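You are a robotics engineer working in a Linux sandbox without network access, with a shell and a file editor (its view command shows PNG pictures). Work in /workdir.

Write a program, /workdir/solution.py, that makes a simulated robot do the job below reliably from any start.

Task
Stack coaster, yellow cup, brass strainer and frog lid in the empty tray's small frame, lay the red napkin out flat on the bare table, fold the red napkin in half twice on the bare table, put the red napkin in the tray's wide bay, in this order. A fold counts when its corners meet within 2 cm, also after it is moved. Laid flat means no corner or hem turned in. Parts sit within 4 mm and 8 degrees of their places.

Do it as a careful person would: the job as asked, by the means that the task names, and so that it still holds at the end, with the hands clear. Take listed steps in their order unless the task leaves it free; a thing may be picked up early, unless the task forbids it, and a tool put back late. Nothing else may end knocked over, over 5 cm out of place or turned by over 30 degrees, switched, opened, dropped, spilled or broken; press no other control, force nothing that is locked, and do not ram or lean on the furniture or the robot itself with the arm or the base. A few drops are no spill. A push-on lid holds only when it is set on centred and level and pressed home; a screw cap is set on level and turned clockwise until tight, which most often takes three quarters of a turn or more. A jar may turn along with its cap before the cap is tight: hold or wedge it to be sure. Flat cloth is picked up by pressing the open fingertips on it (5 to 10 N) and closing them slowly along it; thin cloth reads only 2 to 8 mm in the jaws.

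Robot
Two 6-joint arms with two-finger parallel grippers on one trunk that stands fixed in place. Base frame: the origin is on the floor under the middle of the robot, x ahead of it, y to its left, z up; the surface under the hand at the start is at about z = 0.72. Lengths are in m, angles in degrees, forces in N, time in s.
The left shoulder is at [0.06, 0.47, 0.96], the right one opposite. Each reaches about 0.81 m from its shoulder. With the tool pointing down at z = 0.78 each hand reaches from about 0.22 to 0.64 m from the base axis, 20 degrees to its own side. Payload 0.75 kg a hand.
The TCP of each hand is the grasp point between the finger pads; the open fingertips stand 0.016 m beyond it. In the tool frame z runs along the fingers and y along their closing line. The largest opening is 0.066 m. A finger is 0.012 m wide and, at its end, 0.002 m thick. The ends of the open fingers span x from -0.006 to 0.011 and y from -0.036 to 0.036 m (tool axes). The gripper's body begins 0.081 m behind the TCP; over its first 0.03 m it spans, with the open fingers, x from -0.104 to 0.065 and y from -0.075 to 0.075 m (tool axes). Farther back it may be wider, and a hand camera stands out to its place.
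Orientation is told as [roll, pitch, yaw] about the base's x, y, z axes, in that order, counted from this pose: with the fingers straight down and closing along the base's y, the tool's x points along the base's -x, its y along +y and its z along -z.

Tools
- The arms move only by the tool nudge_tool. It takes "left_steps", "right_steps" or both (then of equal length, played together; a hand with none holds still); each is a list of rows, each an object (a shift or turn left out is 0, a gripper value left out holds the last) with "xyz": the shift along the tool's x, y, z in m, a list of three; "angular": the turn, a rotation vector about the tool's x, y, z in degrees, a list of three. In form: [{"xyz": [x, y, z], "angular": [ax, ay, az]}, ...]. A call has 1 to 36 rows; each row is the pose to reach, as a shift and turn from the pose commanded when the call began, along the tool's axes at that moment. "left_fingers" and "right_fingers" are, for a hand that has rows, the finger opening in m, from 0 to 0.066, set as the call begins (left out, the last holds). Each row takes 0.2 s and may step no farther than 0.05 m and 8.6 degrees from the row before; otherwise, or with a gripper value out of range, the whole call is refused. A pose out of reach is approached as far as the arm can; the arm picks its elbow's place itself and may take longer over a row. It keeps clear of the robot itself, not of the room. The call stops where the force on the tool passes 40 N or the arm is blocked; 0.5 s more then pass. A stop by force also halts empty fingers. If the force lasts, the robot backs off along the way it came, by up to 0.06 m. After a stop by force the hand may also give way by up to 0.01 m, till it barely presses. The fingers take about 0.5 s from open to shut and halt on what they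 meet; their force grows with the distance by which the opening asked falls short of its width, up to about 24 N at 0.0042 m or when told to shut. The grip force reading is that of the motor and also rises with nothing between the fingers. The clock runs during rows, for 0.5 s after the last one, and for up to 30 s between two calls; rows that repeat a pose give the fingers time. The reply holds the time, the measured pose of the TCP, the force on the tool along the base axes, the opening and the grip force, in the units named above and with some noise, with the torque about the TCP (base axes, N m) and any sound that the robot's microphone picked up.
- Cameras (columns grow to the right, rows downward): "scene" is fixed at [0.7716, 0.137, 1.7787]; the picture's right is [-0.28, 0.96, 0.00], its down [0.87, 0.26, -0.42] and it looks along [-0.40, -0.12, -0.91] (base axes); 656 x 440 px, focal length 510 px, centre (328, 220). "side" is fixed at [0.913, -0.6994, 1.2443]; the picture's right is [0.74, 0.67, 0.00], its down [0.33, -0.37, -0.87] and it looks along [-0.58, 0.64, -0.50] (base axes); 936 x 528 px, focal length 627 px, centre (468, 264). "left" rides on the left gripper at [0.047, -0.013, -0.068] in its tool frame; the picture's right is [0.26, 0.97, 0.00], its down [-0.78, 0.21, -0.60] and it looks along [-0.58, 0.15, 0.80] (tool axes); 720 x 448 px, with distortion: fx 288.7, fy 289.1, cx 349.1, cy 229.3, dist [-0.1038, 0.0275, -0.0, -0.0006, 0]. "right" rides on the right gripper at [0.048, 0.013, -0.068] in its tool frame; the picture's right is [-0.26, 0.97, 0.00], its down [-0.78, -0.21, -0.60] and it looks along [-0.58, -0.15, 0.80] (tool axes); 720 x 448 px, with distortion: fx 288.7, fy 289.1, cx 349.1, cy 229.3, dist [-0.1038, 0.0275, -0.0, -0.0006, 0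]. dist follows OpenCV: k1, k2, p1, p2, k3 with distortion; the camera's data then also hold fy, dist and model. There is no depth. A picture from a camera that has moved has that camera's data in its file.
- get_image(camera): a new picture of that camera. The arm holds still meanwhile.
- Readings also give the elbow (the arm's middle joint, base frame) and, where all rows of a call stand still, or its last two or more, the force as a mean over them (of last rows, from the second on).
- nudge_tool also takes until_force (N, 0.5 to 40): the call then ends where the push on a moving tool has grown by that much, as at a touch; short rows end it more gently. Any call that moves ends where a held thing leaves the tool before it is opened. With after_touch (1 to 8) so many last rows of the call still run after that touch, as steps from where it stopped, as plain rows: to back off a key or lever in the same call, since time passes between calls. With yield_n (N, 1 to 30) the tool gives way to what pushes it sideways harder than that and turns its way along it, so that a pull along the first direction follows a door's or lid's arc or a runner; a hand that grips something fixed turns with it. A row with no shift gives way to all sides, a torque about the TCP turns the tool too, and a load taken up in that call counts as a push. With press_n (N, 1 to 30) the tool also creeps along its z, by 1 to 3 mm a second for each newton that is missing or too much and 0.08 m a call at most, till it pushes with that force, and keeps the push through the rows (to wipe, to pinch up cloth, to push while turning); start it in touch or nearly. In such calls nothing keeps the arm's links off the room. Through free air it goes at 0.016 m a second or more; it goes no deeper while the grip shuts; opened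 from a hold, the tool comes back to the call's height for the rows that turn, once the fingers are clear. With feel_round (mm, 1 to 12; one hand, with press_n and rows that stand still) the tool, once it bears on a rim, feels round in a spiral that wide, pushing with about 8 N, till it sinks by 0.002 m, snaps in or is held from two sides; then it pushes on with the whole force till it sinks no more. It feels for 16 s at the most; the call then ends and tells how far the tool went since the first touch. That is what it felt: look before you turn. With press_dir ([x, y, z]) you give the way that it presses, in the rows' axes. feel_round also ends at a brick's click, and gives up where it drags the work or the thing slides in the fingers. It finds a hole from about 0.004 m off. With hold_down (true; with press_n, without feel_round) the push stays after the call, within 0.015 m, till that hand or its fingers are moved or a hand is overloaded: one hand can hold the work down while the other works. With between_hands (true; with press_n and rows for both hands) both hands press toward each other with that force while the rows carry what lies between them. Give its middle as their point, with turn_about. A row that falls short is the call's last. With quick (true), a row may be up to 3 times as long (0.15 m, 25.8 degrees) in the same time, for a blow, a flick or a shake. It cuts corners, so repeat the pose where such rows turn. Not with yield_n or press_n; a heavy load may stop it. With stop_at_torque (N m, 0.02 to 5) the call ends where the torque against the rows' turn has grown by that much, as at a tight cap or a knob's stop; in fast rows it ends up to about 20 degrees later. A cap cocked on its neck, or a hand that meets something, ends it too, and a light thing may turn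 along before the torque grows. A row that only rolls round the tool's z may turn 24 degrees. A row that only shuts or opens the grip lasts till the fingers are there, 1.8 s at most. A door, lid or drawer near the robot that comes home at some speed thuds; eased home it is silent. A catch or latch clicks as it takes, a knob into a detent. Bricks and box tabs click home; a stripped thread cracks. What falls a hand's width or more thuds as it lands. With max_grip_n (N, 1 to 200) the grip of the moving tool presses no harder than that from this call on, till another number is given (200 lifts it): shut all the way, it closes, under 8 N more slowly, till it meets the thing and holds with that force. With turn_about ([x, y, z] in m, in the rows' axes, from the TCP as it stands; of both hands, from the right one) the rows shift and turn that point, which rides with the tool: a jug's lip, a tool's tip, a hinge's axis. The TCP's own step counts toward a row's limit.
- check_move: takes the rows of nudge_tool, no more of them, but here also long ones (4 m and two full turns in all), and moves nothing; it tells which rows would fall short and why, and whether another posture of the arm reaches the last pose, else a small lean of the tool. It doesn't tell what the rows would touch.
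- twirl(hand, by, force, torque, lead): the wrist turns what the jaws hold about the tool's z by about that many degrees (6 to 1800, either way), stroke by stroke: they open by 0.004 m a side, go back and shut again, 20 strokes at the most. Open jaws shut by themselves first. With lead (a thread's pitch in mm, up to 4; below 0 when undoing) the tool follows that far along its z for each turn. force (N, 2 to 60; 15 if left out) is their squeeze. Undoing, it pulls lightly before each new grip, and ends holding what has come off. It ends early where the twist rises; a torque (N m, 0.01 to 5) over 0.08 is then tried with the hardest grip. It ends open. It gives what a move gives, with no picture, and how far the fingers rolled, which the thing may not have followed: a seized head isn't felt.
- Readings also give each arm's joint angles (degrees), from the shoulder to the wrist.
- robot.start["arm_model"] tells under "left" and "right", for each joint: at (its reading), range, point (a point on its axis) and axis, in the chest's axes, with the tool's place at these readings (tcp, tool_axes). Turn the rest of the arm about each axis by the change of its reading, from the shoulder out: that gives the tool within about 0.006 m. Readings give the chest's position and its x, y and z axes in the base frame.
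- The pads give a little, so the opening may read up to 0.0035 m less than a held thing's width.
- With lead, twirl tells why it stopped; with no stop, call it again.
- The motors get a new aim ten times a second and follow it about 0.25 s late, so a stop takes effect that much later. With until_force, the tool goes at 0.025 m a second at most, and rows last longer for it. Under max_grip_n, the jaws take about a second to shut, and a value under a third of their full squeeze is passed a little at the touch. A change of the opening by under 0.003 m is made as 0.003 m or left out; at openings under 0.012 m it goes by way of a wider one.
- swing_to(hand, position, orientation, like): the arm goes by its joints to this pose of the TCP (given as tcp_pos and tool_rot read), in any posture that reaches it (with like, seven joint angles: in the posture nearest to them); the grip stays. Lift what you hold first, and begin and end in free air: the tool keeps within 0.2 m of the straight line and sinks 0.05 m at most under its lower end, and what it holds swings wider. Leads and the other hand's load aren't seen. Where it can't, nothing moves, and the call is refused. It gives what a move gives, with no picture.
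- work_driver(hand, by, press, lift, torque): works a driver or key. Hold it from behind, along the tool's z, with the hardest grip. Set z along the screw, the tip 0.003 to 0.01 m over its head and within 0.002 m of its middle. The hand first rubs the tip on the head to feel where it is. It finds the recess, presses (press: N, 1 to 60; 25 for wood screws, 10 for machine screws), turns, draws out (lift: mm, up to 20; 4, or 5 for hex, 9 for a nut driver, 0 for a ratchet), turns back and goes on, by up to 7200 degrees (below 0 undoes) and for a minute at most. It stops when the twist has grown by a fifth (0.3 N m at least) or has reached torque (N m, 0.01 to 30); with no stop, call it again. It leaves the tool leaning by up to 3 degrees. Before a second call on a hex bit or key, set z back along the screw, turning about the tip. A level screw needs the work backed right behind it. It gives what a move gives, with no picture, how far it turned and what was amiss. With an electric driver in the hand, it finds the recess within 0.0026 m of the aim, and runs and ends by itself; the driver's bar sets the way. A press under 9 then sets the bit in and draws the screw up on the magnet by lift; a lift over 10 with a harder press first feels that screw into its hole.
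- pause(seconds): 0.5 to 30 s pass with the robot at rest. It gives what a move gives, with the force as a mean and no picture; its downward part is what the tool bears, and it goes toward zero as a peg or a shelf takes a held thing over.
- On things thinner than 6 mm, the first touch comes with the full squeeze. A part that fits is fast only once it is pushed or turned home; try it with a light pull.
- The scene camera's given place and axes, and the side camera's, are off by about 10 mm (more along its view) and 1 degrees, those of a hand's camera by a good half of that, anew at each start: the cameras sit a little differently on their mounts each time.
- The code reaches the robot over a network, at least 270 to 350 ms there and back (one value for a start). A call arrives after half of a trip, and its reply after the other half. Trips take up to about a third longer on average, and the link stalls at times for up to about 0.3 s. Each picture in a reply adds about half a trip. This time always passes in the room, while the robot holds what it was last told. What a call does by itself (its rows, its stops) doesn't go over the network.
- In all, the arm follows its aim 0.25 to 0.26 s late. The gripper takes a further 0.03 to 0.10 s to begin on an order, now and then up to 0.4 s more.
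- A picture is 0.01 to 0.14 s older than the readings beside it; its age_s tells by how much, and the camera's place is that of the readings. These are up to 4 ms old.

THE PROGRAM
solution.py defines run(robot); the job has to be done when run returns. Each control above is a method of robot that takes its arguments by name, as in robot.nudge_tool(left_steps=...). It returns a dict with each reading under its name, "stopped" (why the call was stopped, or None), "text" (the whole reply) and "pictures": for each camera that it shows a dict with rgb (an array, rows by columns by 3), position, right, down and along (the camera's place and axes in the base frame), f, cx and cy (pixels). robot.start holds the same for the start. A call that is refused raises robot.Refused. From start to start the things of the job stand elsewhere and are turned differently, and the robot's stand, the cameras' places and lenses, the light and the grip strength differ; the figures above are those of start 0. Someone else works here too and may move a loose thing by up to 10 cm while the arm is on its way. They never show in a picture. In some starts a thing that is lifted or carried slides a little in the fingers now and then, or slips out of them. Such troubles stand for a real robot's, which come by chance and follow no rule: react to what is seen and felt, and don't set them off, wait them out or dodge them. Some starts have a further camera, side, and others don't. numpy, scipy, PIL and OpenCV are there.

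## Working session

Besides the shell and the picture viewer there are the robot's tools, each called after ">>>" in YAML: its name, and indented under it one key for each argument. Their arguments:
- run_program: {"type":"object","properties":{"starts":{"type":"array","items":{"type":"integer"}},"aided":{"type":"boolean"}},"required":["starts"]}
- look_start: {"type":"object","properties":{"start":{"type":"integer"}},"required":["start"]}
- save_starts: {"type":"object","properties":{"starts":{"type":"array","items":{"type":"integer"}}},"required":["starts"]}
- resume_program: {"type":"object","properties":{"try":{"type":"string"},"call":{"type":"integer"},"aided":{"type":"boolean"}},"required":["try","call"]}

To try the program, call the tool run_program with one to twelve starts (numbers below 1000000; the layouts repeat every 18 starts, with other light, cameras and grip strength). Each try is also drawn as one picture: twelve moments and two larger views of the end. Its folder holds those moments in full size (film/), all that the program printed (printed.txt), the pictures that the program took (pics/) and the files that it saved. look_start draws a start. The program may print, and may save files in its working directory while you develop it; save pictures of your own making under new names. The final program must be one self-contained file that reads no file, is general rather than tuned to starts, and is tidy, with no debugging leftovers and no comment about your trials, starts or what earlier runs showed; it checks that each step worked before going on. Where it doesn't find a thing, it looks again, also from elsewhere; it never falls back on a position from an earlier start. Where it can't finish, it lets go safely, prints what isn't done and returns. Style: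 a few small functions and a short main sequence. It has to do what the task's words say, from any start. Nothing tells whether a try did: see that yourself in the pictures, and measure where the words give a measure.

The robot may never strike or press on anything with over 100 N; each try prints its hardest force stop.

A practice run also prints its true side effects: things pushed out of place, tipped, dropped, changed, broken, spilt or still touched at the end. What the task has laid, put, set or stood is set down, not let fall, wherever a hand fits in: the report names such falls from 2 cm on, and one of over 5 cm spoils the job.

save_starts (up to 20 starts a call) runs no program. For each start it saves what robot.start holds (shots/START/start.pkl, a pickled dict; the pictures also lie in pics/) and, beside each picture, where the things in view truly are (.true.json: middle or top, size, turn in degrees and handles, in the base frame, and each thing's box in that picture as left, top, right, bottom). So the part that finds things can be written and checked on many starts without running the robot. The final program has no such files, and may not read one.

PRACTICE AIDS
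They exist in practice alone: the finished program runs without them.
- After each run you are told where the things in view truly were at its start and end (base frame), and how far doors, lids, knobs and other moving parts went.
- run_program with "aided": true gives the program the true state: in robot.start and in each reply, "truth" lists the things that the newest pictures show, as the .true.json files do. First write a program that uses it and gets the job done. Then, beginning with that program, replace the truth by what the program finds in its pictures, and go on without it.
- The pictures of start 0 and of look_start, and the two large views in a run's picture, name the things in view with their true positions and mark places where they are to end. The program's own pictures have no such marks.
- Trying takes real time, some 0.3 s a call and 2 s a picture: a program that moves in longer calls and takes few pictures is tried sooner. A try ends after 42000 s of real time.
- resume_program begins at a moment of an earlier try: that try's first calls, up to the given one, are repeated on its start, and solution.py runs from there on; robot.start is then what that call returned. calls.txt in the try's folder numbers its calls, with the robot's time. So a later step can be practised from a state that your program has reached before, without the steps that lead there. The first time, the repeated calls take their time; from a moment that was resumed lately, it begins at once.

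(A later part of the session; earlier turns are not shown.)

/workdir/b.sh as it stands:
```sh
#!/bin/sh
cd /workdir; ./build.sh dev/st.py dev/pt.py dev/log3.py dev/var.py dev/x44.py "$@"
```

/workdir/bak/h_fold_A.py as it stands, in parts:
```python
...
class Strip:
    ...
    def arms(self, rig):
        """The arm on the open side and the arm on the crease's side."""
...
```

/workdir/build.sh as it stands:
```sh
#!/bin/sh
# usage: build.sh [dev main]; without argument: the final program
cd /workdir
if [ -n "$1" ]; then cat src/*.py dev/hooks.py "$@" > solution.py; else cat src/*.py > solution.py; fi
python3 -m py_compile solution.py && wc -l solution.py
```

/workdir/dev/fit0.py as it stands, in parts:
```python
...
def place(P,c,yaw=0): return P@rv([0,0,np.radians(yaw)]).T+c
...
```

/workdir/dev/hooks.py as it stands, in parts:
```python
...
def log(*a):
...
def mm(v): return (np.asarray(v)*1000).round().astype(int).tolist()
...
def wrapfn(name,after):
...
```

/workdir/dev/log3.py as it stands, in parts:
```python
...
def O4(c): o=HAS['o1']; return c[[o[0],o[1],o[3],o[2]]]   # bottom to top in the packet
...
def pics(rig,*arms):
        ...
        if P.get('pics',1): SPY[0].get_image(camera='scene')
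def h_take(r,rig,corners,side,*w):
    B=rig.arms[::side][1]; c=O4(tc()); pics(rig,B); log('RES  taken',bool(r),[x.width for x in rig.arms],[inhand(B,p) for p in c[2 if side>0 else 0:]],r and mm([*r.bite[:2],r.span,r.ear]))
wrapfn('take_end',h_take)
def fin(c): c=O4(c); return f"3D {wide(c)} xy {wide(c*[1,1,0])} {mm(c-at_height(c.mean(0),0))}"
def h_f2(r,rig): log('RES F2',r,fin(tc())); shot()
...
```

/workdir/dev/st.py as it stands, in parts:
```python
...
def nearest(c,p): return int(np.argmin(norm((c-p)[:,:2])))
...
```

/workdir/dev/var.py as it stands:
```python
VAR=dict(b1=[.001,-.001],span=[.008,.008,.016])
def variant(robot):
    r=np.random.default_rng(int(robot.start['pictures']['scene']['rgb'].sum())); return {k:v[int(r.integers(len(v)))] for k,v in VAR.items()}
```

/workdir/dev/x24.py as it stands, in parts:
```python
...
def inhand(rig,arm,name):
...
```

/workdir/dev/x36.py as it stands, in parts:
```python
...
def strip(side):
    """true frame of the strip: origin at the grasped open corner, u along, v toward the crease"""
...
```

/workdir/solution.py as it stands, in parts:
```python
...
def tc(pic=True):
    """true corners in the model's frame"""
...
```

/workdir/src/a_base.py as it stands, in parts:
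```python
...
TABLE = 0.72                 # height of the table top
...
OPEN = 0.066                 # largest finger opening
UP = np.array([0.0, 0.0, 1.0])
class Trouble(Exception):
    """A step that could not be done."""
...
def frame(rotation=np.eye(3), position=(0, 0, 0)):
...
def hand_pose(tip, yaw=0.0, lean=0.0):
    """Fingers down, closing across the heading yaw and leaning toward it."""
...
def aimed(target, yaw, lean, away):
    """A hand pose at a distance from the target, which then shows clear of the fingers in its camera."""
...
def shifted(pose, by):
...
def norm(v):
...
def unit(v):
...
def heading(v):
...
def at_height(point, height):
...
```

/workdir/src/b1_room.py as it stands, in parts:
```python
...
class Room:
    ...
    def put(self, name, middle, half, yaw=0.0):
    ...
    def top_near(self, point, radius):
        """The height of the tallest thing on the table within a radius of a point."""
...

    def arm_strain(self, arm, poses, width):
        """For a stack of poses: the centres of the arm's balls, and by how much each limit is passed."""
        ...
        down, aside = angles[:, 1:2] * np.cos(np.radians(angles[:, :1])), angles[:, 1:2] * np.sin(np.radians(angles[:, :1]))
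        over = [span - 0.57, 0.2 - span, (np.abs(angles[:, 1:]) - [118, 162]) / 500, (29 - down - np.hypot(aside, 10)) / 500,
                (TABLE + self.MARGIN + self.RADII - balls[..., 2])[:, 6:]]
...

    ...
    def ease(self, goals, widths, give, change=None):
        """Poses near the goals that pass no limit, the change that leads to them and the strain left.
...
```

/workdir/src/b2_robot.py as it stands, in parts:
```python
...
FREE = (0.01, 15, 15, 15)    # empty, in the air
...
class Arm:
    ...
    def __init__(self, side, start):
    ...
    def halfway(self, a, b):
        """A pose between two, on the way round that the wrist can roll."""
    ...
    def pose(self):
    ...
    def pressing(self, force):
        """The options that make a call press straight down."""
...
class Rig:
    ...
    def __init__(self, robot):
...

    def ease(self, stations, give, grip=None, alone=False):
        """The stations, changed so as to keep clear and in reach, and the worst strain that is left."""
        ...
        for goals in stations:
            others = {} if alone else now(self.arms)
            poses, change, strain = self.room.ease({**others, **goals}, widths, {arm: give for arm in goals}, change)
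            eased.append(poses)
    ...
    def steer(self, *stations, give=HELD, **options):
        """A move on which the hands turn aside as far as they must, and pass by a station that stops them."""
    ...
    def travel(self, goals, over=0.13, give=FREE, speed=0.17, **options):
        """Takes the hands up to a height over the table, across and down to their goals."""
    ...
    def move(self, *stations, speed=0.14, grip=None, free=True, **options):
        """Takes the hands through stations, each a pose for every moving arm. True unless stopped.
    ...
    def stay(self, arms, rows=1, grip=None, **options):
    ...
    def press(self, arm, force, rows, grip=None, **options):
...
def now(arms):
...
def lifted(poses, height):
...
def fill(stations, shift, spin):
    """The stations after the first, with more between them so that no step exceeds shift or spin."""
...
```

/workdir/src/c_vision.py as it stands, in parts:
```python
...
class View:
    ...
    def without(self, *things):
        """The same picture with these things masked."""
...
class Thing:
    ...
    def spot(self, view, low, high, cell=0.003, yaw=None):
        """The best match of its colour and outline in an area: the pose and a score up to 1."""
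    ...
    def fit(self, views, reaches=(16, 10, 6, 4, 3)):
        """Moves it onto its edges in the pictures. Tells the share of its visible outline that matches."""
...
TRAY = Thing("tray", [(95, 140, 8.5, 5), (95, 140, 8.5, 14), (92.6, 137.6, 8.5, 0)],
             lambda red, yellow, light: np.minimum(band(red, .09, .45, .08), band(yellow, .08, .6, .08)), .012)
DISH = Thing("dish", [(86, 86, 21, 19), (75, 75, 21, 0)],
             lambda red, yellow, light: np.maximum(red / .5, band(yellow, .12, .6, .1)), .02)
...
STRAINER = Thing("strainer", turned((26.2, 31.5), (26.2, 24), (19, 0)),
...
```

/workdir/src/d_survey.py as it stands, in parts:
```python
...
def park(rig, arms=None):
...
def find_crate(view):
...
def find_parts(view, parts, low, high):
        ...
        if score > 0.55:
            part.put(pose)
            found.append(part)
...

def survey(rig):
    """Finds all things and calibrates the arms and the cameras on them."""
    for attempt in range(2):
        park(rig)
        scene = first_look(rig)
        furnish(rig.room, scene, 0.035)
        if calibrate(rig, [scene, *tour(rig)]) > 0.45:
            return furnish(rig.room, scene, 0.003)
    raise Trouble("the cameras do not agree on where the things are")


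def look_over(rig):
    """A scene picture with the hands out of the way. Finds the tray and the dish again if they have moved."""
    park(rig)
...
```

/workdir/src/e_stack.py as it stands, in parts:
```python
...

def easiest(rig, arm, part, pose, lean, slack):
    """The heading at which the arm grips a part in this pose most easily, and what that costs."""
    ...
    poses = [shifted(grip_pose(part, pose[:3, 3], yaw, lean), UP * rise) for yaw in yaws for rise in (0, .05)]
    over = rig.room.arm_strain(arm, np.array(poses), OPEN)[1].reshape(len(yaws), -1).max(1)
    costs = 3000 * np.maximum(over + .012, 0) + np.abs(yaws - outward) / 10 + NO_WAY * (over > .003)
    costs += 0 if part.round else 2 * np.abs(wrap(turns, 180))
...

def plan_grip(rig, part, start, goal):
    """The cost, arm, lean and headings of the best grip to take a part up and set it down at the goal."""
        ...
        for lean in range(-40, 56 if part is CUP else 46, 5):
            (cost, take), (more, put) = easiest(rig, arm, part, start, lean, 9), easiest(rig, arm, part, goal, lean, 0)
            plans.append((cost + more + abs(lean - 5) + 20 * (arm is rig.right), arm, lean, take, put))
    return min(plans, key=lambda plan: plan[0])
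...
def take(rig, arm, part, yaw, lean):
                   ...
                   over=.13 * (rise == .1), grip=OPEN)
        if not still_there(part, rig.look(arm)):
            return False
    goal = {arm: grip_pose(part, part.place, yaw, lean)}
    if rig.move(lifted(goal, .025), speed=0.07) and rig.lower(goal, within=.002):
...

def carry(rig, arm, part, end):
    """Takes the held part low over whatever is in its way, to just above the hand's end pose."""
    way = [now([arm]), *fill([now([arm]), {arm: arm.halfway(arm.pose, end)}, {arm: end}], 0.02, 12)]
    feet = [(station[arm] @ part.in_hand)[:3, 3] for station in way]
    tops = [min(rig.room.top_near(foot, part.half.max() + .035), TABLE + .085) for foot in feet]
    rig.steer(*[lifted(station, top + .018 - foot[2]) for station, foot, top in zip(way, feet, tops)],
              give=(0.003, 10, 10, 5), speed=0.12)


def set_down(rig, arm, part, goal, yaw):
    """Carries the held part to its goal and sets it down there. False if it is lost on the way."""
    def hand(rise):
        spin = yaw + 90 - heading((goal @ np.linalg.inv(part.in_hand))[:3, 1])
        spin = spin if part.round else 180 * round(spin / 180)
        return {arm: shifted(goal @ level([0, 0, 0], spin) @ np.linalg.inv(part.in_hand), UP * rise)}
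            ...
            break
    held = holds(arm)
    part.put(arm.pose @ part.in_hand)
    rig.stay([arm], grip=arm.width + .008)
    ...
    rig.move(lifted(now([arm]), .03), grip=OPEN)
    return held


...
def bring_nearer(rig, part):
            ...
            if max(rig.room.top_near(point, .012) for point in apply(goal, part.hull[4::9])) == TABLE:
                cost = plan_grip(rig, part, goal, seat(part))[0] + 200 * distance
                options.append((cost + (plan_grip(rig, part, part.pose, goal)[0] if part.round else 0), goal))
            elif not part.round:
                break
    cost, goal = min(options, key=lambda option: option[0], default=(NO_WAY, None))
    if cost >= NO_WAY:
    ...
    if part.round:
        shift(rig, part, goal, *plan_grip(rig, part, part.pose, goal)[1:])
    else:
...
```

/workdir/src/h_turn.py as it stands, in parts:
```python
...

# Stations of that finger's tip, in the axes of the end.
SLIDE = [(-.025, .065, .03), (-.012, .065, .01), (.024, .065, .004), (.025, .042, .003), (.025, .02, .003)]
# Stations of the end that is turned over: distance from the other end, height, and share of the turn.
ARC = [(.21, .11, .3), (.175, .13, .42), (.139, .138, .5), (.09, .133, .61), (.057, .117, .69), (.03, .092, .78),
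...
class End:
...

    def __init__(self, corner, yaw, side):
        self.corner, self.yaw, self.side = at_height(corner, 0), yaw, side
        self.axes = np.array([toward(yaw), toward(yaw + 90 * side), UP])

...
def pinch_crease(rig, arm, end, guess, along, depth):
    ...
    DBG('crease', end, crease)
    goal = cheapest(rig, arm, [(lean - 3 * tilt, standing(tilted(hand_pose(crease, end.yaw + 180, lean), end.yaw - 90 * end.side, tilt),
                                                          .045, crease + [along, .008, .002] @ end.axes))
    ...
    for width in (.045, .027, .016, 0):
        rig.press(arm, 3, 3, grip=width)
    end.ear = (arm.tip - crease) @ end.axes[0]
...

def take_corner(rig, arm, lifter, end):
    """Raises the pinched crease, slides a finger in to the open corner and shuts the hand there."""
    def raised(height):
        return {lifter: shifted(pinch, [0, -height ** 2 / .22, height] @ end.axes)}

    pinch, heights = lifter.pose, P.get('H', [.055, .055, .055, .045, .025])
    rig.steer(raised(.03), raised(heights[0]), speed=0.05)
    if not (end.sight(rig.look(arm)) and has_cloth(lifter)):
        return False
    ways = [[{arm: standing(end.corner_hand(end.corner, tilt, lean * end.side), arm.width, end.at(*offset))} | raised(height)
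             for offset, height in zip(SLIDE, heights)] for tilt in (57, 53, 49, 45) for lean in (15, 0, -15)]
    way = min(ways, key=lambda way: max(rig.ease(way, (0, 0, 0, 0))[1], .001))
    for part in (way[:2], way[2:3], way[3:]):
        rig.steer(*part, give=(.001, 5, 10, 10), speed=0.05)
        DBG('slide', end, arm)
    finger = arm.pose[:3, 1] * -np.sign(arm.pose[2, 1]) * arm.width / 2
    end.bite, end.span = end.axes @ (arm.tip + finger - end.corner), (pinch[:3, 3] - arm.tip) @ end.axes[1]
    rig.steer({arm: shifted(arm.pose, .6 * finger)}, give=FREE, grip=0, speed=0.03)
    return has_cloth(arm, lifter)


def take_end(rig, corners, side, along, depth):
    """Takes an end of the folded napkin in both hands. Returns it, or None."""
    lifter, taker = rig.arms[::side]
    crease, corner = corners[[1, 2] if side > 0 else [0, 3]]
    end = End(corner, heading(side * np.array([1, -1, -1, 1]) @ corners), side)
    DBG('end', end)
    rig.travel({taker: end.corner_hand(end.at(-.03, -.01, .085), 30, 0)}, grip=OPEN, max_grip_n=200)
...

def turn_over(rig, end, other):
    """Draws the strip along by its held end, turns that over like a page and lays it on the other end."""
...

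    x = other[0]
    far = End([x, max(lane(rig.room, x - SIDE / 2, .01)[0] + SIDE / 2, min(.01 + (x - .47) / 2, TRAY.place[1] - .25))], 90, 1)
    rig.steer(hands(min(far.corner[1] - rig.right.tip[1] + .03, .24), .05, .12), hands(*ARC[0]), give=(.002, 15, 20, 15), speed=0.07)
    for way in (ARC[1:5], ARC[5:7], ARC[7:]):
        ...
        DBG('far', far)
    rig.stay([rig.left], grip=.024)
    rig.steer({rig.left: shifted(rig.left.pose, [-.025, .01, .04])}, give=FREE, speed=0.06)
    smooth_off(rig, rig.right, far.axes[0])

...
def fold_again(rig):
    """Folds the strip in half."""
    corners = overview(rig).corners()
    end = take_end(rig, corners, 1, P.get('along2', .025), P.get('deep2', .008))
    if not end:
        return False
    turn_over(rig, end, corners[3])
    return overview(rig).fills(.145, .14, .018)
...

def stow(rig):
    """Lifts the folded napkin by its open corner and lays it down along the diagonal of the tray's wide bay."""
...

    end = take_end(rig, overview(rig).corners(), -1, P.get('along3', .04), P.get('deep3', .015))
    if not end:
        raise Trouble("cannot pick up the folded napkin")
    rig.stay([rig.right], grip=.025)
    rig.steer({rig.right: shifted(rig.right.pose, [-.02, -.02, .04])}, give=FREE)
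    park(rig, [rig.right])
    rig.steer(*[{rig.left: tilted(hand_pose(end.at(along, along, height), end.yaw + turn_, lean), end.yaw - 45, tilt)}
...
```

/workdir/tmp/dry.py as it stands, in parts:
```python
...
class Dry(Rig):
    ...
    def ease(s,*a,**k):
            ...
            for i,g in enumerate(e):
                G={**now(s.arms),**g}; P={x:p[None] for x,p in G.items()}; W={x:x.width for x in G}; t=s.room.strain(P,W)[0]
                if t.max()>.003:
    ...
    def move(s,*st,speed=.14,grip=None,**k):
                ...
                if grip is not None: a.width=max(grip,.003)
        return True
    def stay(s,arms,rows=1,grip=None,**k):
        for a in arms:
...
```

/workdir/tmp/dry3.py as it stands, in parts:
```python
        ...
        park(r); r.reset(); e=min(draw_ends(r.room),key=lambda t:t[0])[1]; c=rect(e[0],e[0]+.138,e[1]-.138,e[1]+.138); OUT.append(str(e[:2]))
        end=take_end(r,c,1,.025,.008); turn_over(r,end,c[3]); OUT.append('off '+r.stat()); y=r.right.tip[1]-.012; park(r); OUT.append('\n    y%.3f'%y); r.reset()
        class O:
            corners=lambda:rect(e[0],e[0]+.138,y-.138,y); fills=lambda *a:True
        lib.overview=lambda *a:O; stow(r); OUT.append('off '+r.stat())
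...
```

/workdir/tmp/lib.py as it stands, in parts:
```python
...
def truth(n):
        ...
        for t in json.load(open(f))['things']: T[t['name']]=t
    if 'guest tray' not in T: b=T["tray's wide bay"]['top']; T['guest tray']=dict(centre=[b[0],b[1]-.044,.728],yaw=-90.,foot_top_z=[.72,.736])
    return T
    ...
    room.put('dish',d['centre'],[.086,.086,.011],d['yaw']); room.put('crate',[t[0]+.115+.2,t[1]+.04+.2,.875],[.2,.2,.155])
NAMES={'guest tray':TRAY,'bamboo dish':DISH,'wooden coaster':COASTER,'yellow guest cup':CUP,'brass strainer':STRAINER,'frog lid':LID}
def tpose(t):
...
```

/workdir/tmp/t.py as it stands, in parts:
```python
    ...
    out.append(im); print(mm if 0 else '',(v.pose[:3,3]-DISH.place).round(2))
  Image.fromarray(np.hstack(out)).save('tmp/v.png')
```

```bash
cd /workdir && cat tmp/t.py | head -20; cat > tmp/s93.py <<'E'
from cal import *
import lib
rig,V,T=calrun('runs/203_start93'); v=[x for x in V if x.n in (130,132)]
t=v[-1].T; print(np.array(t['brass strainer']['centre'])-t['guest tray']['centre']-[0,-.094,0],t['brass strainer'],t['yellow guest cup'])
TRAY.put(TRAY.pose, TRAY.LYING / 4); TRAY.fit([x.without(STRAINER) for x in v]); print(TRAY.error)
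BORE.put(seat(STRAINER),np.array([.003,.003,.001,.005,.005,.03])); print(BORE.fit(v,(8,5,4,3)),BORE.error*1000)
ims=[draw(x,[BORE],s=2)[150:650,400:1000] for x in v]+[draw(x,[],s=2)[300:800,400:1000] for x in V if x.n in(136,144)]+[draw(x,[],s=2)[150:650,400:1000] for x in V if x.n in(164,166)]
cv2.imwrite('tmp/v.png',np.vstack([np.hstack(ims[:3]),np.hstack(ims[3:])]))
for x in V:
    if x.n in(164,166,169): p,s=STRAINER.spot(x,DISH.place-[.25,.1,0],TRAY.place+[.38,.2,0]); print(x.n,p[:3,3]-seat(STRAINER)[:3,3],s)
E
python3 tmp/s93.py
```

```text
import sys; sys.path.insert(0,'tmp')
from lib import *
import re
def stateof(run,rig,tag='stacked'):
    t=open(run+'/dev.txt').read(); n=int(re.search(f'RES state {tag} (\\d+)',t).group(1)); T=float(re.search(f'#{n} t=([\\d.]+)',t).group(1))
    S=[S for S in (pickle.load(open(f,'rb')) for f in glob.glob(f'states/{T:.1f}_*')) if S['n']==n][0]
    for a,e,w in zip((*rig.arms,rig.stand),S['err'],S['woods']): a.error,a.wood=e,w
    for th,p in zip(THINGS,S['poses']): th.put(p)
    rig.room.boxes,rig.room.edge=S['boxes'],S['edge']
if __name__=='__main__':
  run='runs/112_start3'; rig,V,T=loadrun(run); stateof(run,rig)
  vs=[v for v in V if v.mount is rig.right][3:7]; out=[]
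  for v in vs:
    x,y=np.meshgrid(np.linspace(.11,-.11,440),np.linspace(.11,-.11,440),indexing='ij'); P=apply(DISH.pose,np.dstack([x,y,0*x+.018])); im=sample(v.rgb,v.project(P)).copy()
    for k in range(20,440,100): cv2.line(im,(k,0),(k,8),(0,255,0),2); cv2.line(im,(0,k),(8,k),(0,255,0),2)
    out.append(im); print(mm if 0 else '',(v.pose[:3,3]-DISH.place).round(2))
  Image.fromarray(np.hstack(out)).save('tmp/v.png')
[-0.002 -0.002  0.056] {'name': 'brass strainer', 'centre': [0.433, 0.273, 0.784], 'size': [0.052, 0.052, 0.032], 'yaw': 98.0, 'tilt': 0, 'foot_top_z': [0.768, 0.8]} {'name': 'yellow guest cup', 'centre': [0.434, 0.274, 0.765], 'size': [0.055, 0.055, 0.05], 'yaw': -119.0, 'tilt': 0, 'foot_top_z': [0.74, 0.79]}
[-0.    -0.001  0.     0.     0.    -0.001]
0.9270833333333333 [-2.952 -2.347  0.279  0.512 -0.489  0.   ]
164 [ 0.201  0.246 -0.048] 0.4954947
166 [ 0.06  -0.021 -0.048] 0.5131979
169 [ 0.066 -0.042 -0.048] 0.5243044
```

View /workdir/tmp/v.png

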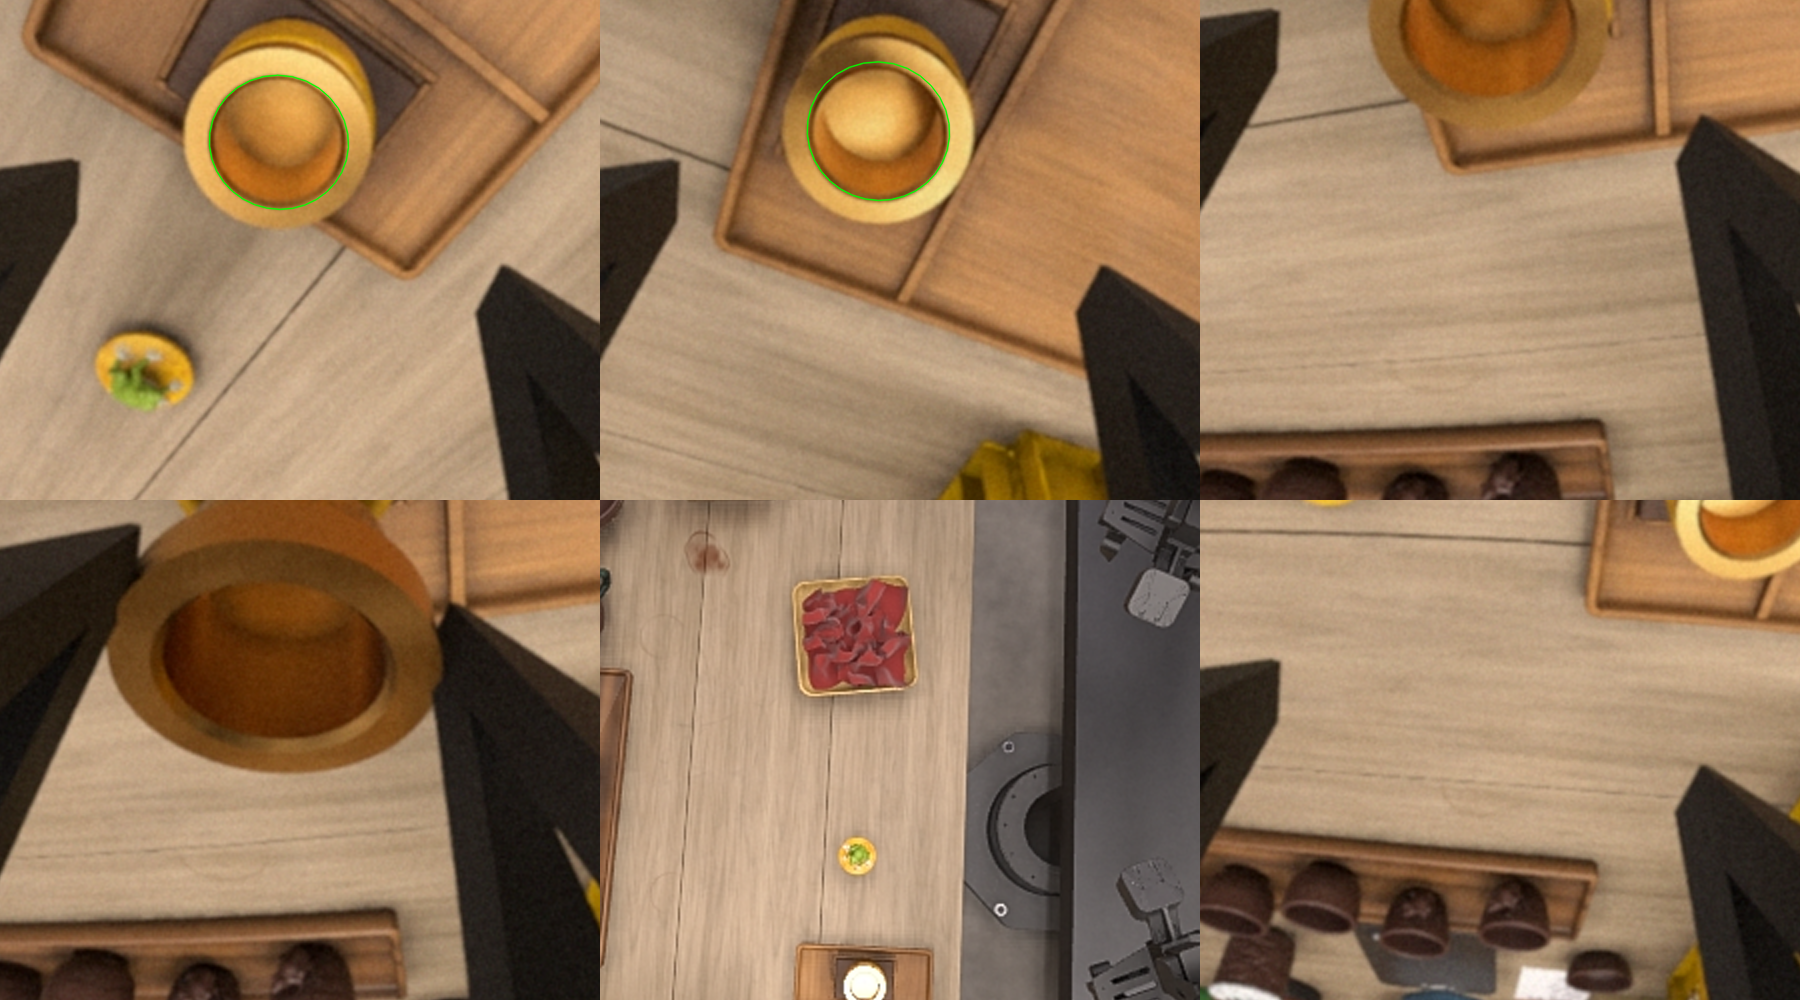

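```bash
cd /workdir && cat > tmp/cr.py <<'E'
from cal import *
for s in (79,80,81,82,83,84,85,86,87,88,89,93):
    run=f'runs/203_start{s}'; rig,V,T=loadrun(run); t=np.array(T['guest tray']['centre'])+[.144,.031,0]
    f=lambda V:[None if (c:=find_crate(v)) is None else ((c-t)[:2]*1000).round().tolist() for v in ([v for v in V if v.mount is rig.stand][0],[v for v in V if v.mount is rig.left][0])]
    a=f(V)
    try: stateof(run,rig)
    except Exception: rig,V,T=calrun(run)
    print(s,a,f(V),flush=True)
E
python3 tmp/cr.py
```

```text
79 [[-8.0, -12.0], [-38.0, 2.0]] [[6.0, -2.0], [3.0, -3.0]]
80 [[-9.0, 10.0], [-15.0, -3.0]] [[-2.0, 12.0], [-3.0, 8.0]]
81 [[-3.0, 2.0], [-5.0, 15.0]] [[4.0, -5.0], [3.0, -6.0]]
82 [[5.0, 1.0], [-57.0, 7.0]] [[-1.0, 8.0], [2.0, 7.0]]
83 [[-15.0, 4.0], [1.0, -49.0]] [[1.0, -2.0], [1.0, -5.0]]
84 [[13.0, 2.0], [-14.0, 8.0]] [[6.0, -3.0], [7.0, -7.0]]
85 [[-3.0, -36.0], [19.0, -13.0]] [[2.0, -6.0], [-2.0, -7.0]]
86 [[0.0, -2.0], [8.0, 11.0]] [[3.0, 4.0], [1.0, 0.0]]
87 [None, [-8.0, 12.0]] [None, [4.0, -2.0]]
88 [[-3.0, 2.0], [18.0, 11.0]] [[6.0, -4.0], [3.0, -7.0]]
89 [[19.0, -17.0], [-2.0, 5.0]] [[9.0, -4.0], [8.0, -5.0]]
93 [[27.0, 13.0], [3.0, 3.0]] [[3.0, 9.0], [2.0, 7.0]]
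```

```bash
cd /workdir && cat > tmp/ed.py <<'E'
def rep(f,*pairs):
    f='/workdir/'+f; s=open(f).read()
    for a,b in zip(pairs[::2],pairs[1::2]):
        assert s.count(a)==1,(f,s.count(a),a)
        s=s.replace(a,b)
    open(f,'w').write(s)
def fn(f,name,new):
    """replaces a top-level function"""
    import re
    f='/workdir/'+f; s=open(f).read(); m=re.search(rf'^def {name}\(.*?(?=\n\n\n|\n*\Z)',s,re.S|re.M); assert m,name
    open(f,'w').write(s[:m.start()]+new.strip('\n')+s[m.end():] if new else s[:m.start()]+s[m.end():].lstrip('\n'))
E
cd tmp && python3 - <<'E'
from ed import *
fn('src/d_survey.py','furnish','''
def furnish(room, scene, over_tray, margin):
    """Tells the room where the table's edge, the tray, the dish and the crate are."""
    room.edge = find_edge(scene)
    mark(room, TRAY, DISH)
    corner = find_crate(over_tray)
    if corner is not None:
        room.put("crate", at_height(corner + 0.2, 0.155), np.array([.2, .2, .155]) + margin)
''')
fn('src/d_survey.py','survey','''
def survey(rig):
    """Finds all things and calibrates the arms and the cameras on them."""
    for attempt in range(2):
        park(rig)
        views = [first_look(rig)]
        rig.travel({rig.left: aimed(TRAY.place, 0, 0, .24)})
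        views.append(rig.look(rig.left))
        furnish(rig.room, *views, 0.03)
        if calibrate(rig, views[:1] + tour(rig)) > 0.45:
            return furnish(rig.room, *views, 0.003)
    raise Trouble("the cameras do not agree on where the things are")
''')
rep('src/e_stack.py',
'def easiest(rig, arm, part, pose, lean, slack):','def easiest(rig, arm, part, pose, lean, slack=0, stretch=0):',
'''    over = rig.room.arm_strain(arm, np.array(poses), OPEN)[1].reshape(len(yaws), -1).max(1)
''','''    over = rig.room.arm_strain(arm, np.array(poses), OPEN, stretch)[1].reshape(len(yaws), -1).max(1)
''',
'def plan_grip(rig, part, start, goal):','def plan_grip(rig, part, start, goal, stretch=0):',
'''            (cost, take), (more, put) = easiest(rig, arm, part, start, lean, 9), easiest(rig, arm, part, goal, lean, 0)
''','''            cost, taken = easiest(rig, arm, part, start, lean, 9, stretch)
            more, put = easiest(rig, arm, part, goal, lean)
''','arm, lean, take, put))','arm, lean, taken, put))',
'''                cost = plan_grip(rig, part, goal, seat(part))[0] + 200 * distance
                options.append((cost + (plan_grip(rig, part, part.pose, goal)[0] if part.round else 0), goal))
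''','''                cost, *plan = plan_grip(rig, part, part.pose, goal, .018) if part.round else [0]
                options.append((cost + plan_grip(rig, part, goal, seat(part))[0] + 200 * distance, goal, plan))
''',
'cost, goal = min(options, key=lambda option: option[0], default=(NO_WAY, None))','cost, goal, plan = min(options, key=lambda option: option[0], default=(NO_WAY, None, None))',
'shift(rig, part, goal, *plan_grip(rig, part, part.pose, goal)[1:])','shift(rig, part, goal, *plan)',
'''        if not still_there(part, rig.look(arm)):
            return False
    goal''','''        if part.place[2] < TABLE + .04 and not still_there(part, rig.look(arm)):
            return False
    goal''',
'''    held = holds(arm)
    part.put''','''    part.put''','''    return held
''','''    return True
''')
fn('src/e_stack.py','carry','''
def carry(rig, arm, part, end):
    """Takes the held part to just above the hand's end pose, on the lowest way round or over the other things."""
    def route(aside):
        bend = {arm: shifted(arm.halfway(arm.pose, end), np.cross(unit(end[:3, 3] - arm.tip), UP) * aside)}
        way = [now([arm]), *fill([now([arm]), bend, {arm: end}], 0.02, 12)]
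        feet = np.array([(station[arm] @ part.in_hand)[:3, 3] for station in way])
        rises = np.array([min(rig.room.top_near(foot, part.half.max() + .03) - TABLE, .085) for foot in feet]) + .018
        way, strain = rig.ease([lifted(*pair) for pair in zip(way, TABLE + rises - feet[:, 2])], give)
        return rises.sum() + 100 * max(strain, .002) + (feet[1:, 0].min() < rig.room.edge + .05), way

    give = (0.003, 10, 10, 5)
    rig.steer(*min(map(route, (0, .05, -.05, .1, -.1)), key=lambda option: option[0])[1], give=give, speed=0.12)
''')
rep('src/b1_room.py','def arm_strain(self, arm, poses, width):','def arm_strain(self, arm, poses, width, stretch=0):','[span - 0.57,','[span - 0.57 - stretch,')
E
cd .. && sed -i 's/t=s.room.strain(P,W)\[0\]/t=s.room.strain(P,W,G)[0]/' tmp/dry.py && time python3 tmp/dry.py | cut -c1-250
```

```text
0 tour 53/16/101 | coa l-10,-106,0 11/46/82 | cup l20,-31,-7 30/23/63 | str l5,-43,-37 21/34/52 | lid l5,-55,-37 0/43/1 | draw 13/31/76[ 0.16 -0.22]
1 tour 46/16/102 | coa l45,18,-180 87/17/158 | cup l10,-29,-37 32/31/156 | str l5,-42,-37 1/42/6 | lid l5,-49,-37 1/41/5 | draw 13/30/81[ 0.16 -0.22]
2 tour 40/17/99 | coa NOWAY | cup l35,-26,-65 65/24/107 | str l10,-43,-25 51/33/92 | lid l5,45,-25 6/50/87 | draw 17/36/101[ 0.16 -0.22]
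3 tour 48/18/98 | coa l-25,-124,-0 28/43/94 | cup l20,-23,-57 28/25/60 | str l35,-40,-67 67/19/112 | lid l5,-43,-57 54/32/96 | draw 14/38/102[ 0.16 -0.22]
4 tour 60/16/98 | coa l5,28,-0 10/34/56 | cup l25,-32,-77 47/26/91 | str l10,-40,-37 34/34/76 | lid l5,-58,-37 1/43/6 | draw 12/41/67[ 0.16 -0.22]
5 tour 48/18/115 | coa l-5,-83,0 9/30/67 | cup l25,-23,-74 51/29/108 S4 | str l5,-38,-24 38/36/92 | lid l5,-53,-24 2/27/12 | draw 12/37/99[ 0.16 -0.22]
6 tour 52/14/99 | coa NOWAY | cup l15,-42,-72 21/24/53 | str l5,-50,-42 15/36/46 | lid l5,-63,-42 0/39/3 | draw 13/30/81[ 0.16 -0.22]
7 tour 61/16/94 | coa l20,35,0 41/21/82 | cup l25,-30,-77 47/26/91 | str l15,-43,-37 34/27/76 | lid l5,-60,-37 1/37/2 | draw 6/30/32[ 0.16 -0.22]
8 tour 62/16/100 | coa l45,29,-180 73/18/158 S5 | cup l30,-38,-77 62/26/156 | str l5,-46,-37 46/33/88 | lid l10,-58,-37 1/36/3 | draw 13/44/80[ 0.16 -0.22]
9 tour 78/14/109 | coa NOWAY | cup r40,16,51 43/24/62 S5 | str r40,12,51 67/22/100 | lid l15,-60,-47 15/32/22 | draw 13/42/79[ 0.16 -0.22]
10 tour 80/11/110 | coa NOWAY | cup l25,-40,-77 35/26/66 | str l35,-44,-87 59/18/101 | lid l15,-61,-77 49/33/88 | draw 13/40/71[ 0.16 -0.22]
11 tour 45/18/115 | coa l0,-74,-0 6/32/63 | cup l20,-26,-64 40/24/84 | str l5,-34,-24 27/34/70 | lid l5,-40,-24 0/32/1 | draw 15/29/107[ 0.16 -0.22]
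12 tour 43/18/109 | coa l-25,-131,-0 28/33/100 | cup l25,-23,-49 39/23/71 | str l5,-35,-19 28/32/59 | lid l10,-31,-19 0/40/1 | draw 18/31/108[ 0.16 -0.22]
13 tour 43/18/108 | coa l5,-116,0 8/26/84 | cup l20,-24,-64 39/24/84 | str l5,-30,-24 27/35/70 | lid l5,18,-24 3/38/33 | draw 15/29/107[ 0.16 -0.22]
14 tour 43/17/108 | coa l-20,-48,0 11/38/32 | cup l15,-32,-64 25/26/68 | str l5,-38,-24 18/36/60 | lid l5,-50,-24 0/38/2 | draw 14/32/106[ 0.16 -0.22]
15 tour 42/18/98 | coa NOWAY | cup l35,-35,-67 73/23/118 | str l5,-36,-27 56/32/99 | lid l20,-43,-47 19/20/40 | draw 14/38/102[ 0.16 -0.22]
16 tour 68/14/100 | coa NOWAY | cup l35,-48,-7 77/21/123 | str l5,-46,-47 58/32/102 | lid l5,-63,-47 0/42/3 S5 | draw 13/42/80[ 0.16 -0.22]
17 tour 44/17/110 | coa l5,17,0 7/25/43 | cup l5,-32,-35 5/31/41 | str l5,-45,-35 1/35/5 | lid l5,-54,-35 0/28/1 | draw 13/31/58[ 0.16 -0.22]
real	1m2.445s
user	1m1.325s
sys	0m0.111s
```

```bash
cd /workdir/tmp && python3 - <<'E'
from ed import *
f='src/h_turn.py'
rep(f,'''# Stations of that finger's tip, in the axes of the end.
SLIDE = [(-.025, .065, .03), (-.012, .065, .01), (.024, .065, .004), (.025, .042, .003), (.025, .02, .003)]
''','''# Stations of that finger: distance into the cloth, share of the hem, height and roll; and height of the crease.
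SLIDE = [(-.025, 1, .03, 1, .05), (-.008, 1, .014, 1, .05), (.024, 1, .004, 1, .05), (.025, .45, .003, .5, .048),
         (.025, 0, .003, 0, .025)]
''','(lean - 3 * tilt,','(abs(lean - 20) - 3 * tilt,','rig.press(arm, 3, 3, grip=width)',"rig.press(arm, P.get('fm', 5), 3, grip=width)",
'''    far = End([x, max(lane(rig.room, x - SIDE / 2, .01)[0] + SIDE / 2, min(.01 + (x - .47) / 2, TRAY.place[1] - .25))], 90, 1)
''','''    far = End([x, min(max(lane(rig.room, x - SIDE / 2, .01)[0] + SIDE / 2, .01 + (x - .47) / 2), y)], 90, 1)
''','    x = other[0]\n','    x, y, _ = end.opposite\n','def turn_over(rig, end, other):','def turn_over(rig, end):',
'''    rig.stay([rig.left], grip=.024)
    rig.steer({rig.left: shifted(rig.left.pose, [-.025, .01, .04])}, give=FREE, speed=0.06)
''','''    slip_off(rig, rig.left)
''',
'''    corners = overview(rig).corners()
    end = take_end(rig, corners, 1, P.get('along2', .025), P.get('deep2', .008))
''','''    end = take_end(rig, 1, P.get('along2', .025), P.get('deep2', .008), .00175)
''','turn_over(rig, end, corners[3])','turn_over(rig, end)',
'''    end = take_end(rig, overview(rig).corners(), -1, P.get('along3', .04), P.get('deep3', .015))
''','''    make_room(rig)
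    end = take_end(rig, -1, P.get('along3', .04), P.get('deep3', .015), .0026)
''','''    rig.stay([rig.right], grip=.025)
    rig.steer({rig.right: shifted(rig.right.pose, [-.02, -.02, .04])}, give=FREE)
''','''    slip_off(rig, rig.right)
''','''def stow(rig):''','''def make_room(rig):
    """Draws the folded napkin away from the stack with two fingertips, if a hand would not fit between them."""
    arm, corners = rig.right, overview(rig).corners()
    by = corners[[0, 3], 1].mean() - TRAY.place[1] + .3
    if by > .015:
        touch = {arm: hand_pose(at_height(corners[1:3].mean(0) + [0, .025, 0], .008), 90)}
        rig.travel(lifted(touch, .03), grip=OPEN)
        rig.move(touch, speed=0.04, free=False)
        rig.press(arm, 3, 3)
        rig.move({arm: shifted(arm.pose, [0, -by - .01, 0])}, speed=0.04, **arm.pressing(3))
        rig.steer(lifted(now([arm]), .05), give=FREE)


def stow(rig):''')
fn(f,'take_corner','''
def take_corner(rig, arm, lifter, end):
    """Raises the pinched crease, slides a finger in under it and on to the open corner, and shuts the hand there."""
    def raised(height):
        return {lifter: shifted(pinch, [0, -height ** 2 / .22, height] @ end.axes)}

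    def slide(tilt, lean, roll):
        run = (lifter.tip - end.corner) @ end.axes[1] - .028
        return [{arm: standing(end.corner_hand(end.corner, tilt, lean * end.side, roll * rolled), OPEN,
                               end.at(into, .02 + run * share, height))} | raised(crease)
                for into, share, height, rolled, crease in SLIDE]

    pinch = lifter.pose
    rig.steer(raised(.03), raised(.05), speed=0.05)
    if not (end.sight(rig.look(arm)) and has_cloth(lifter)):
        rig.steer(raised(.015), speed=0.05)
        return False
    way = min((slide(*angles) for angles in product((57, 53, 49, 45), (15, 5, -5, -15), (0, 15, 30))),
              key=lambda way: max(rig.strain(way), .002))
    for part in (way[:2], way[2:3], way[3:]):
        rig.steer(*part, give=(.001, 5, 10, 10), speed=0.05)
        DBG('slide', end, arm)
    finger = arm.pose[:3, 1] * -np.sign(arm.pose[2, 1]) * arm.width / 2
    end.bite, end.span = end.axes @ (arm.tip + finger - end.corner), (pinch[:3, 3] - arm.tip) @ end.axes[1]
    rig.steer({arm: shifted(arm.pose, .6 * finger)}, give=FREE, grip=0, speed=0.03)
    return has_cloth(arm, lifter)
''')
fn(f,'take_end','''
def slip_off(rig, arm):
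    """Opens the hand a little and draws it back along its fingers."""
    rig.stay([arm], grip=.024)
    rig.steer({arm: arm.pose @ frame(position=-UP * .05)}, give=FREE, speed=0.06)


def take_end(rig, side, along, depth, thickness):
    """Takes an end of the folded napkin in both hands, anew while layers are missing. Returns the end, or None."""
    lifter, taker = rig.arms[::side]
    for least in (thickness, thickness, 0):
        corners = overview(rig).corners()
        crease, corner, opposite = corners[[1, 2, 3] if side > 0 else [0, 3, 2]]
        end = End(corner, heading(side * np.array([1, -1, -1, 1]) @ corners), side, opposite)
        DBG('end', end)
        rig.travel({taker: end.corner_hand(end.at(-.03, -.01, .085), 30, 0)}, grip=OPEN, max_grip_n=200)
        taken = pinch_crease(rig, lifter, end, crease, along, depth) and take_corner(rig, taker, lifter, end)
        DBG('taken', end, taken)
        if taken and taker.width > least:
            return end
        for arm in (taker, lifter):
            slip_off(rig, arm)
    return None
''')
rep(f,'''    def __init__(self, corner, yaw, side):
        self.corner, self.yaw, self.side = at_height(corner, 0), yaw, side
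''','''    def __init__(self, corner, yaw, side, opposite=None):
        self.corner, self.yaw, self.side, self.opposite = at_height(corner, 0), yaw, side, opposite
''')
rep('src/b2_robot.py','''    def ease(self, stations, give, grip=None, alone=False):''','''    def strain(self, stations):
        """By how much both hands would pass their limits at these stations, all in all."""
        poses = {arm: np.array([station[arm] for station in stations]) for arm in self.arms}
        return norm(self.room.strain(poses, {arm: arm.width for arm in self.arms}, self.arms).max(0))

    def ease(self, stations, give, grip=None):''','''            others = {} if alone else now(self.arms)
            poses, change, strain = self.room.ease({**others, **goals}, widths''','''            poses, change, strain = self.room.ease(now(self.arms) | goals, widths''')
s=open('../dev/log3.py').read(); a=s.index('def h_take'); b=s.index('def fin(')
s=s[:a].rstrip('\n')+'''
    if n=='taken':
        end,r=a; B=rig.arms[::end.side][1]; c=O4(tc()); pics(rig,B); log('RES  taken',r,[x.width for x in rig.arms],[inhand(B,p) for p in c[2 if end.side>0 else 0:]],r and mm([*end.bite[:2],end.span,end.ear]))
    if n=='hem': c=tc(False); log('RES  hem',a[0] and [(nearest(c,t[0]),int(1000*norm(t[0]-c[nearest(c,t[0])]))) for t in a[0].values()],mm((c-lay_site(rig.room))[:,:2]))
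def h_room(r,rig): log('RES room',fin(tc()),mm(tc(False).mean(0)-TRAY.place))
wrapfn('make_room',h_room)
def h_tug(r,rig,o,way):
    if r: log('RES  tug',way)
wrapfn('tug',h_tug)
'''+s[b:]; open('../dev/log3.py','w').write(s)
open('../dev/var.py','w').write('''VAR=dict(b1=[0])
def variant(robot):
    r=np.random.default_rng(int(robot.start['pictures']['scene']['rgb'].sum())); return {k:v[int(r.integers(len(v)))] for k,v in VAR.items()}
''')
s=open('dry3.py').read()
s=s.replace("""        end=take_end(r,c,1,.025,.008); turn_over(r,end,c[3]);""","""        class O: corners=lambda:c
        lib.overview=lambda *a:O
        end=take_end(r,1,.025,.008,0); turn_over(r,end);""").replace("""        class O:
            corners""","""        y=min(y,TRAY.place[1]-.285)
        class O:
            corners""")
open('dry3.py','w').write(s)
E
cd .. && python3 tmp/dry3.py | cut -c1-220
```

```text
0 [0.33  0.027] | pin hd-90 t40>-32 | sli hd-26 t58>96 | sli | sli | far | far | far | off | 
    y0.006 | pin hd-270 t36>17 | sli hd26 t62>-106 | sli | sli | up | lay | lay | lay | off
1 [0.33  0.024] | pin hd-90 t40>-32 | sli hd-22 t50>96 | sli | sli | far | far | far | off | 
    y0.005 | pin hd-270 t36>17 | sli hd26 t62>-106 | sli | sli | up | lay | lay | lay | off
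2 [0.373 0.042] | pin hd-90 t44>-30 | sli hd-47 t55>85 | sli | sli | far | far | far | off | 
    y0.028 | pin hd-270 t42>23 | sli hd26 t58>-96 | sli | sli | up | lay | lay | lay | off
3 [0.33  0.078] | pin hd-90 t40>-32 | sli hd-24 t54>96 | sli | sli | far | far | far | off | 
    y0.034 | pin hd-270 t38>25 | sli hd26 t62>-106 | sli | sli | up | lay | lay | lay | off
4 [0.33  0.024] | pin hd-90 t40>-32 | sli hd-26 t58>96 | sli | sli | far | far | far | off | 
    y0.006 | pin hd-270 t36>17 | sli hd26 t62>-106 | sli | sli | up | lay | lay | lay | off
5 [0.33  0.055] | pin hd-90 t40>-32 | sli hd-24 t54>96 | sli | sli | far | far | far | off | 
    y0.005 | pin hd-270 t36>17 | sli hd26 t62>-106 | sli | sli | up | lay | lay | lay | off
6 [0.33  0.024] | pin hd-90 t40>-32 | sli hd-24 t54>96 | sli | sli | far | far | far | off | 
    y0.006 | pin hd-270 t36>17 | sli hd26 t62>-106 | sli | sli | up | lay | lay | lay | off
7 [0.33  0.025] | pin hd-90 t40>-32 | sli hd-22 t50>96 | sli | sli | far | far | far | off | 
    y0.005 | pin hd-270 t36>17 | sli hd26 t62>-106 | sli | sli | up | lay | lay | lay | off
8 [0.33  0.025] | pin hd-90 t40>-32 | sli hd-26 t58>96 | sli | sli | far | far | far | off | 
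    y0.006 | pin hd-270 t36>17 | sli hd26 t62>-106 | sli | sli | up | lay | lay | lay | off
9 [ 0.33  -0.073] | pin hd-90 t51>-47 | sli hd-44 t51>84 | sli | sli | far | far | far | off | 
    y0.006 | pin hd-270 t35>9 | sli hd44 t51>-84 | sli | sli | up | lay | lay | lay | off
10 [ 0.33  -0.075] | pin hd-90 t51>-47 | sli hd-44 t51>84 | sli | sli | far | far | far | off | 
    y0.006 | pin hd-270 t35>9 | sli hd44 t51>-84 | sli | sli | up | lay | lay | lay | off
11 [0.33 0.12] | pin hd-90 t38>-25 | sli hd-41 t52>96 | sli | sli | far | far | far | off | 
    y0.082 | pin hd-270 t40>32 | sli hd26 t62>-106 | sli | sli | up | lay | lay | lay | off
12 [0.373 0.12 ] | pin hd-90 t42>-23 | sli hd-26 t56>84 | sli | sli | far | far | far | off | 
    y0.061 | pin hd-270 t42>23 | sli hd-0 t58>-108 | sli | sli | up | lay | lay | lay | off
13 [0.33 0.12] | pin hd-90 t38>-25 | sli hd-24 t54>96 | sli | sli | far | far | far | off | 
    y0.052 | pin hd-270 t38>25 | sli hd26 t62>-106 | sli | sli | up | lay | lay | lay | off
14 [0.33  0.114] | pin hd-90 t38>-25 | sli hd-24 t54>96 | sli | sli | far | far | far | off | 
    y0.032 | pin hd-270 t38>25 | sli hd26 t62>-106 | sli | sli | up | lay | lay | lay | off
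15 [0.33  0.076] | pin hd-90 t40>-32 | sli hd-24 t54>96 | sli | sli | far | far | far | off | 
    y0.022 | pin hd-270 t38>25 | sli hd26 t62>-106 | sli | sli | up | lay | lay | lay | off
16 [ 0.33  -0.026] | pin hd-90 t42>-39 | sli hd-47 t55>85 | sli | sli | far | far | far | off | 
    y0.006 | pin hd-270 t36>17 | sli hd26 t58>-96 | sli | sli | up | lay | lay | lay | off
17 [0.33 0.04] | pin hd-90 t40>-32 | sli hd-26 t58>96 | sli | sli | far | far | far | off | 
    y0.006 | pin hd-270 t36>17 | sli hd26 t62>-106 | sli | sli | up | lay | lay | lay | off
```

```bash
cd /workdir && ./b.sh && df -h . | tail -1
```

```text
2125 solution.py
/dev/vda        252G  3.4G   78G   5% /
```

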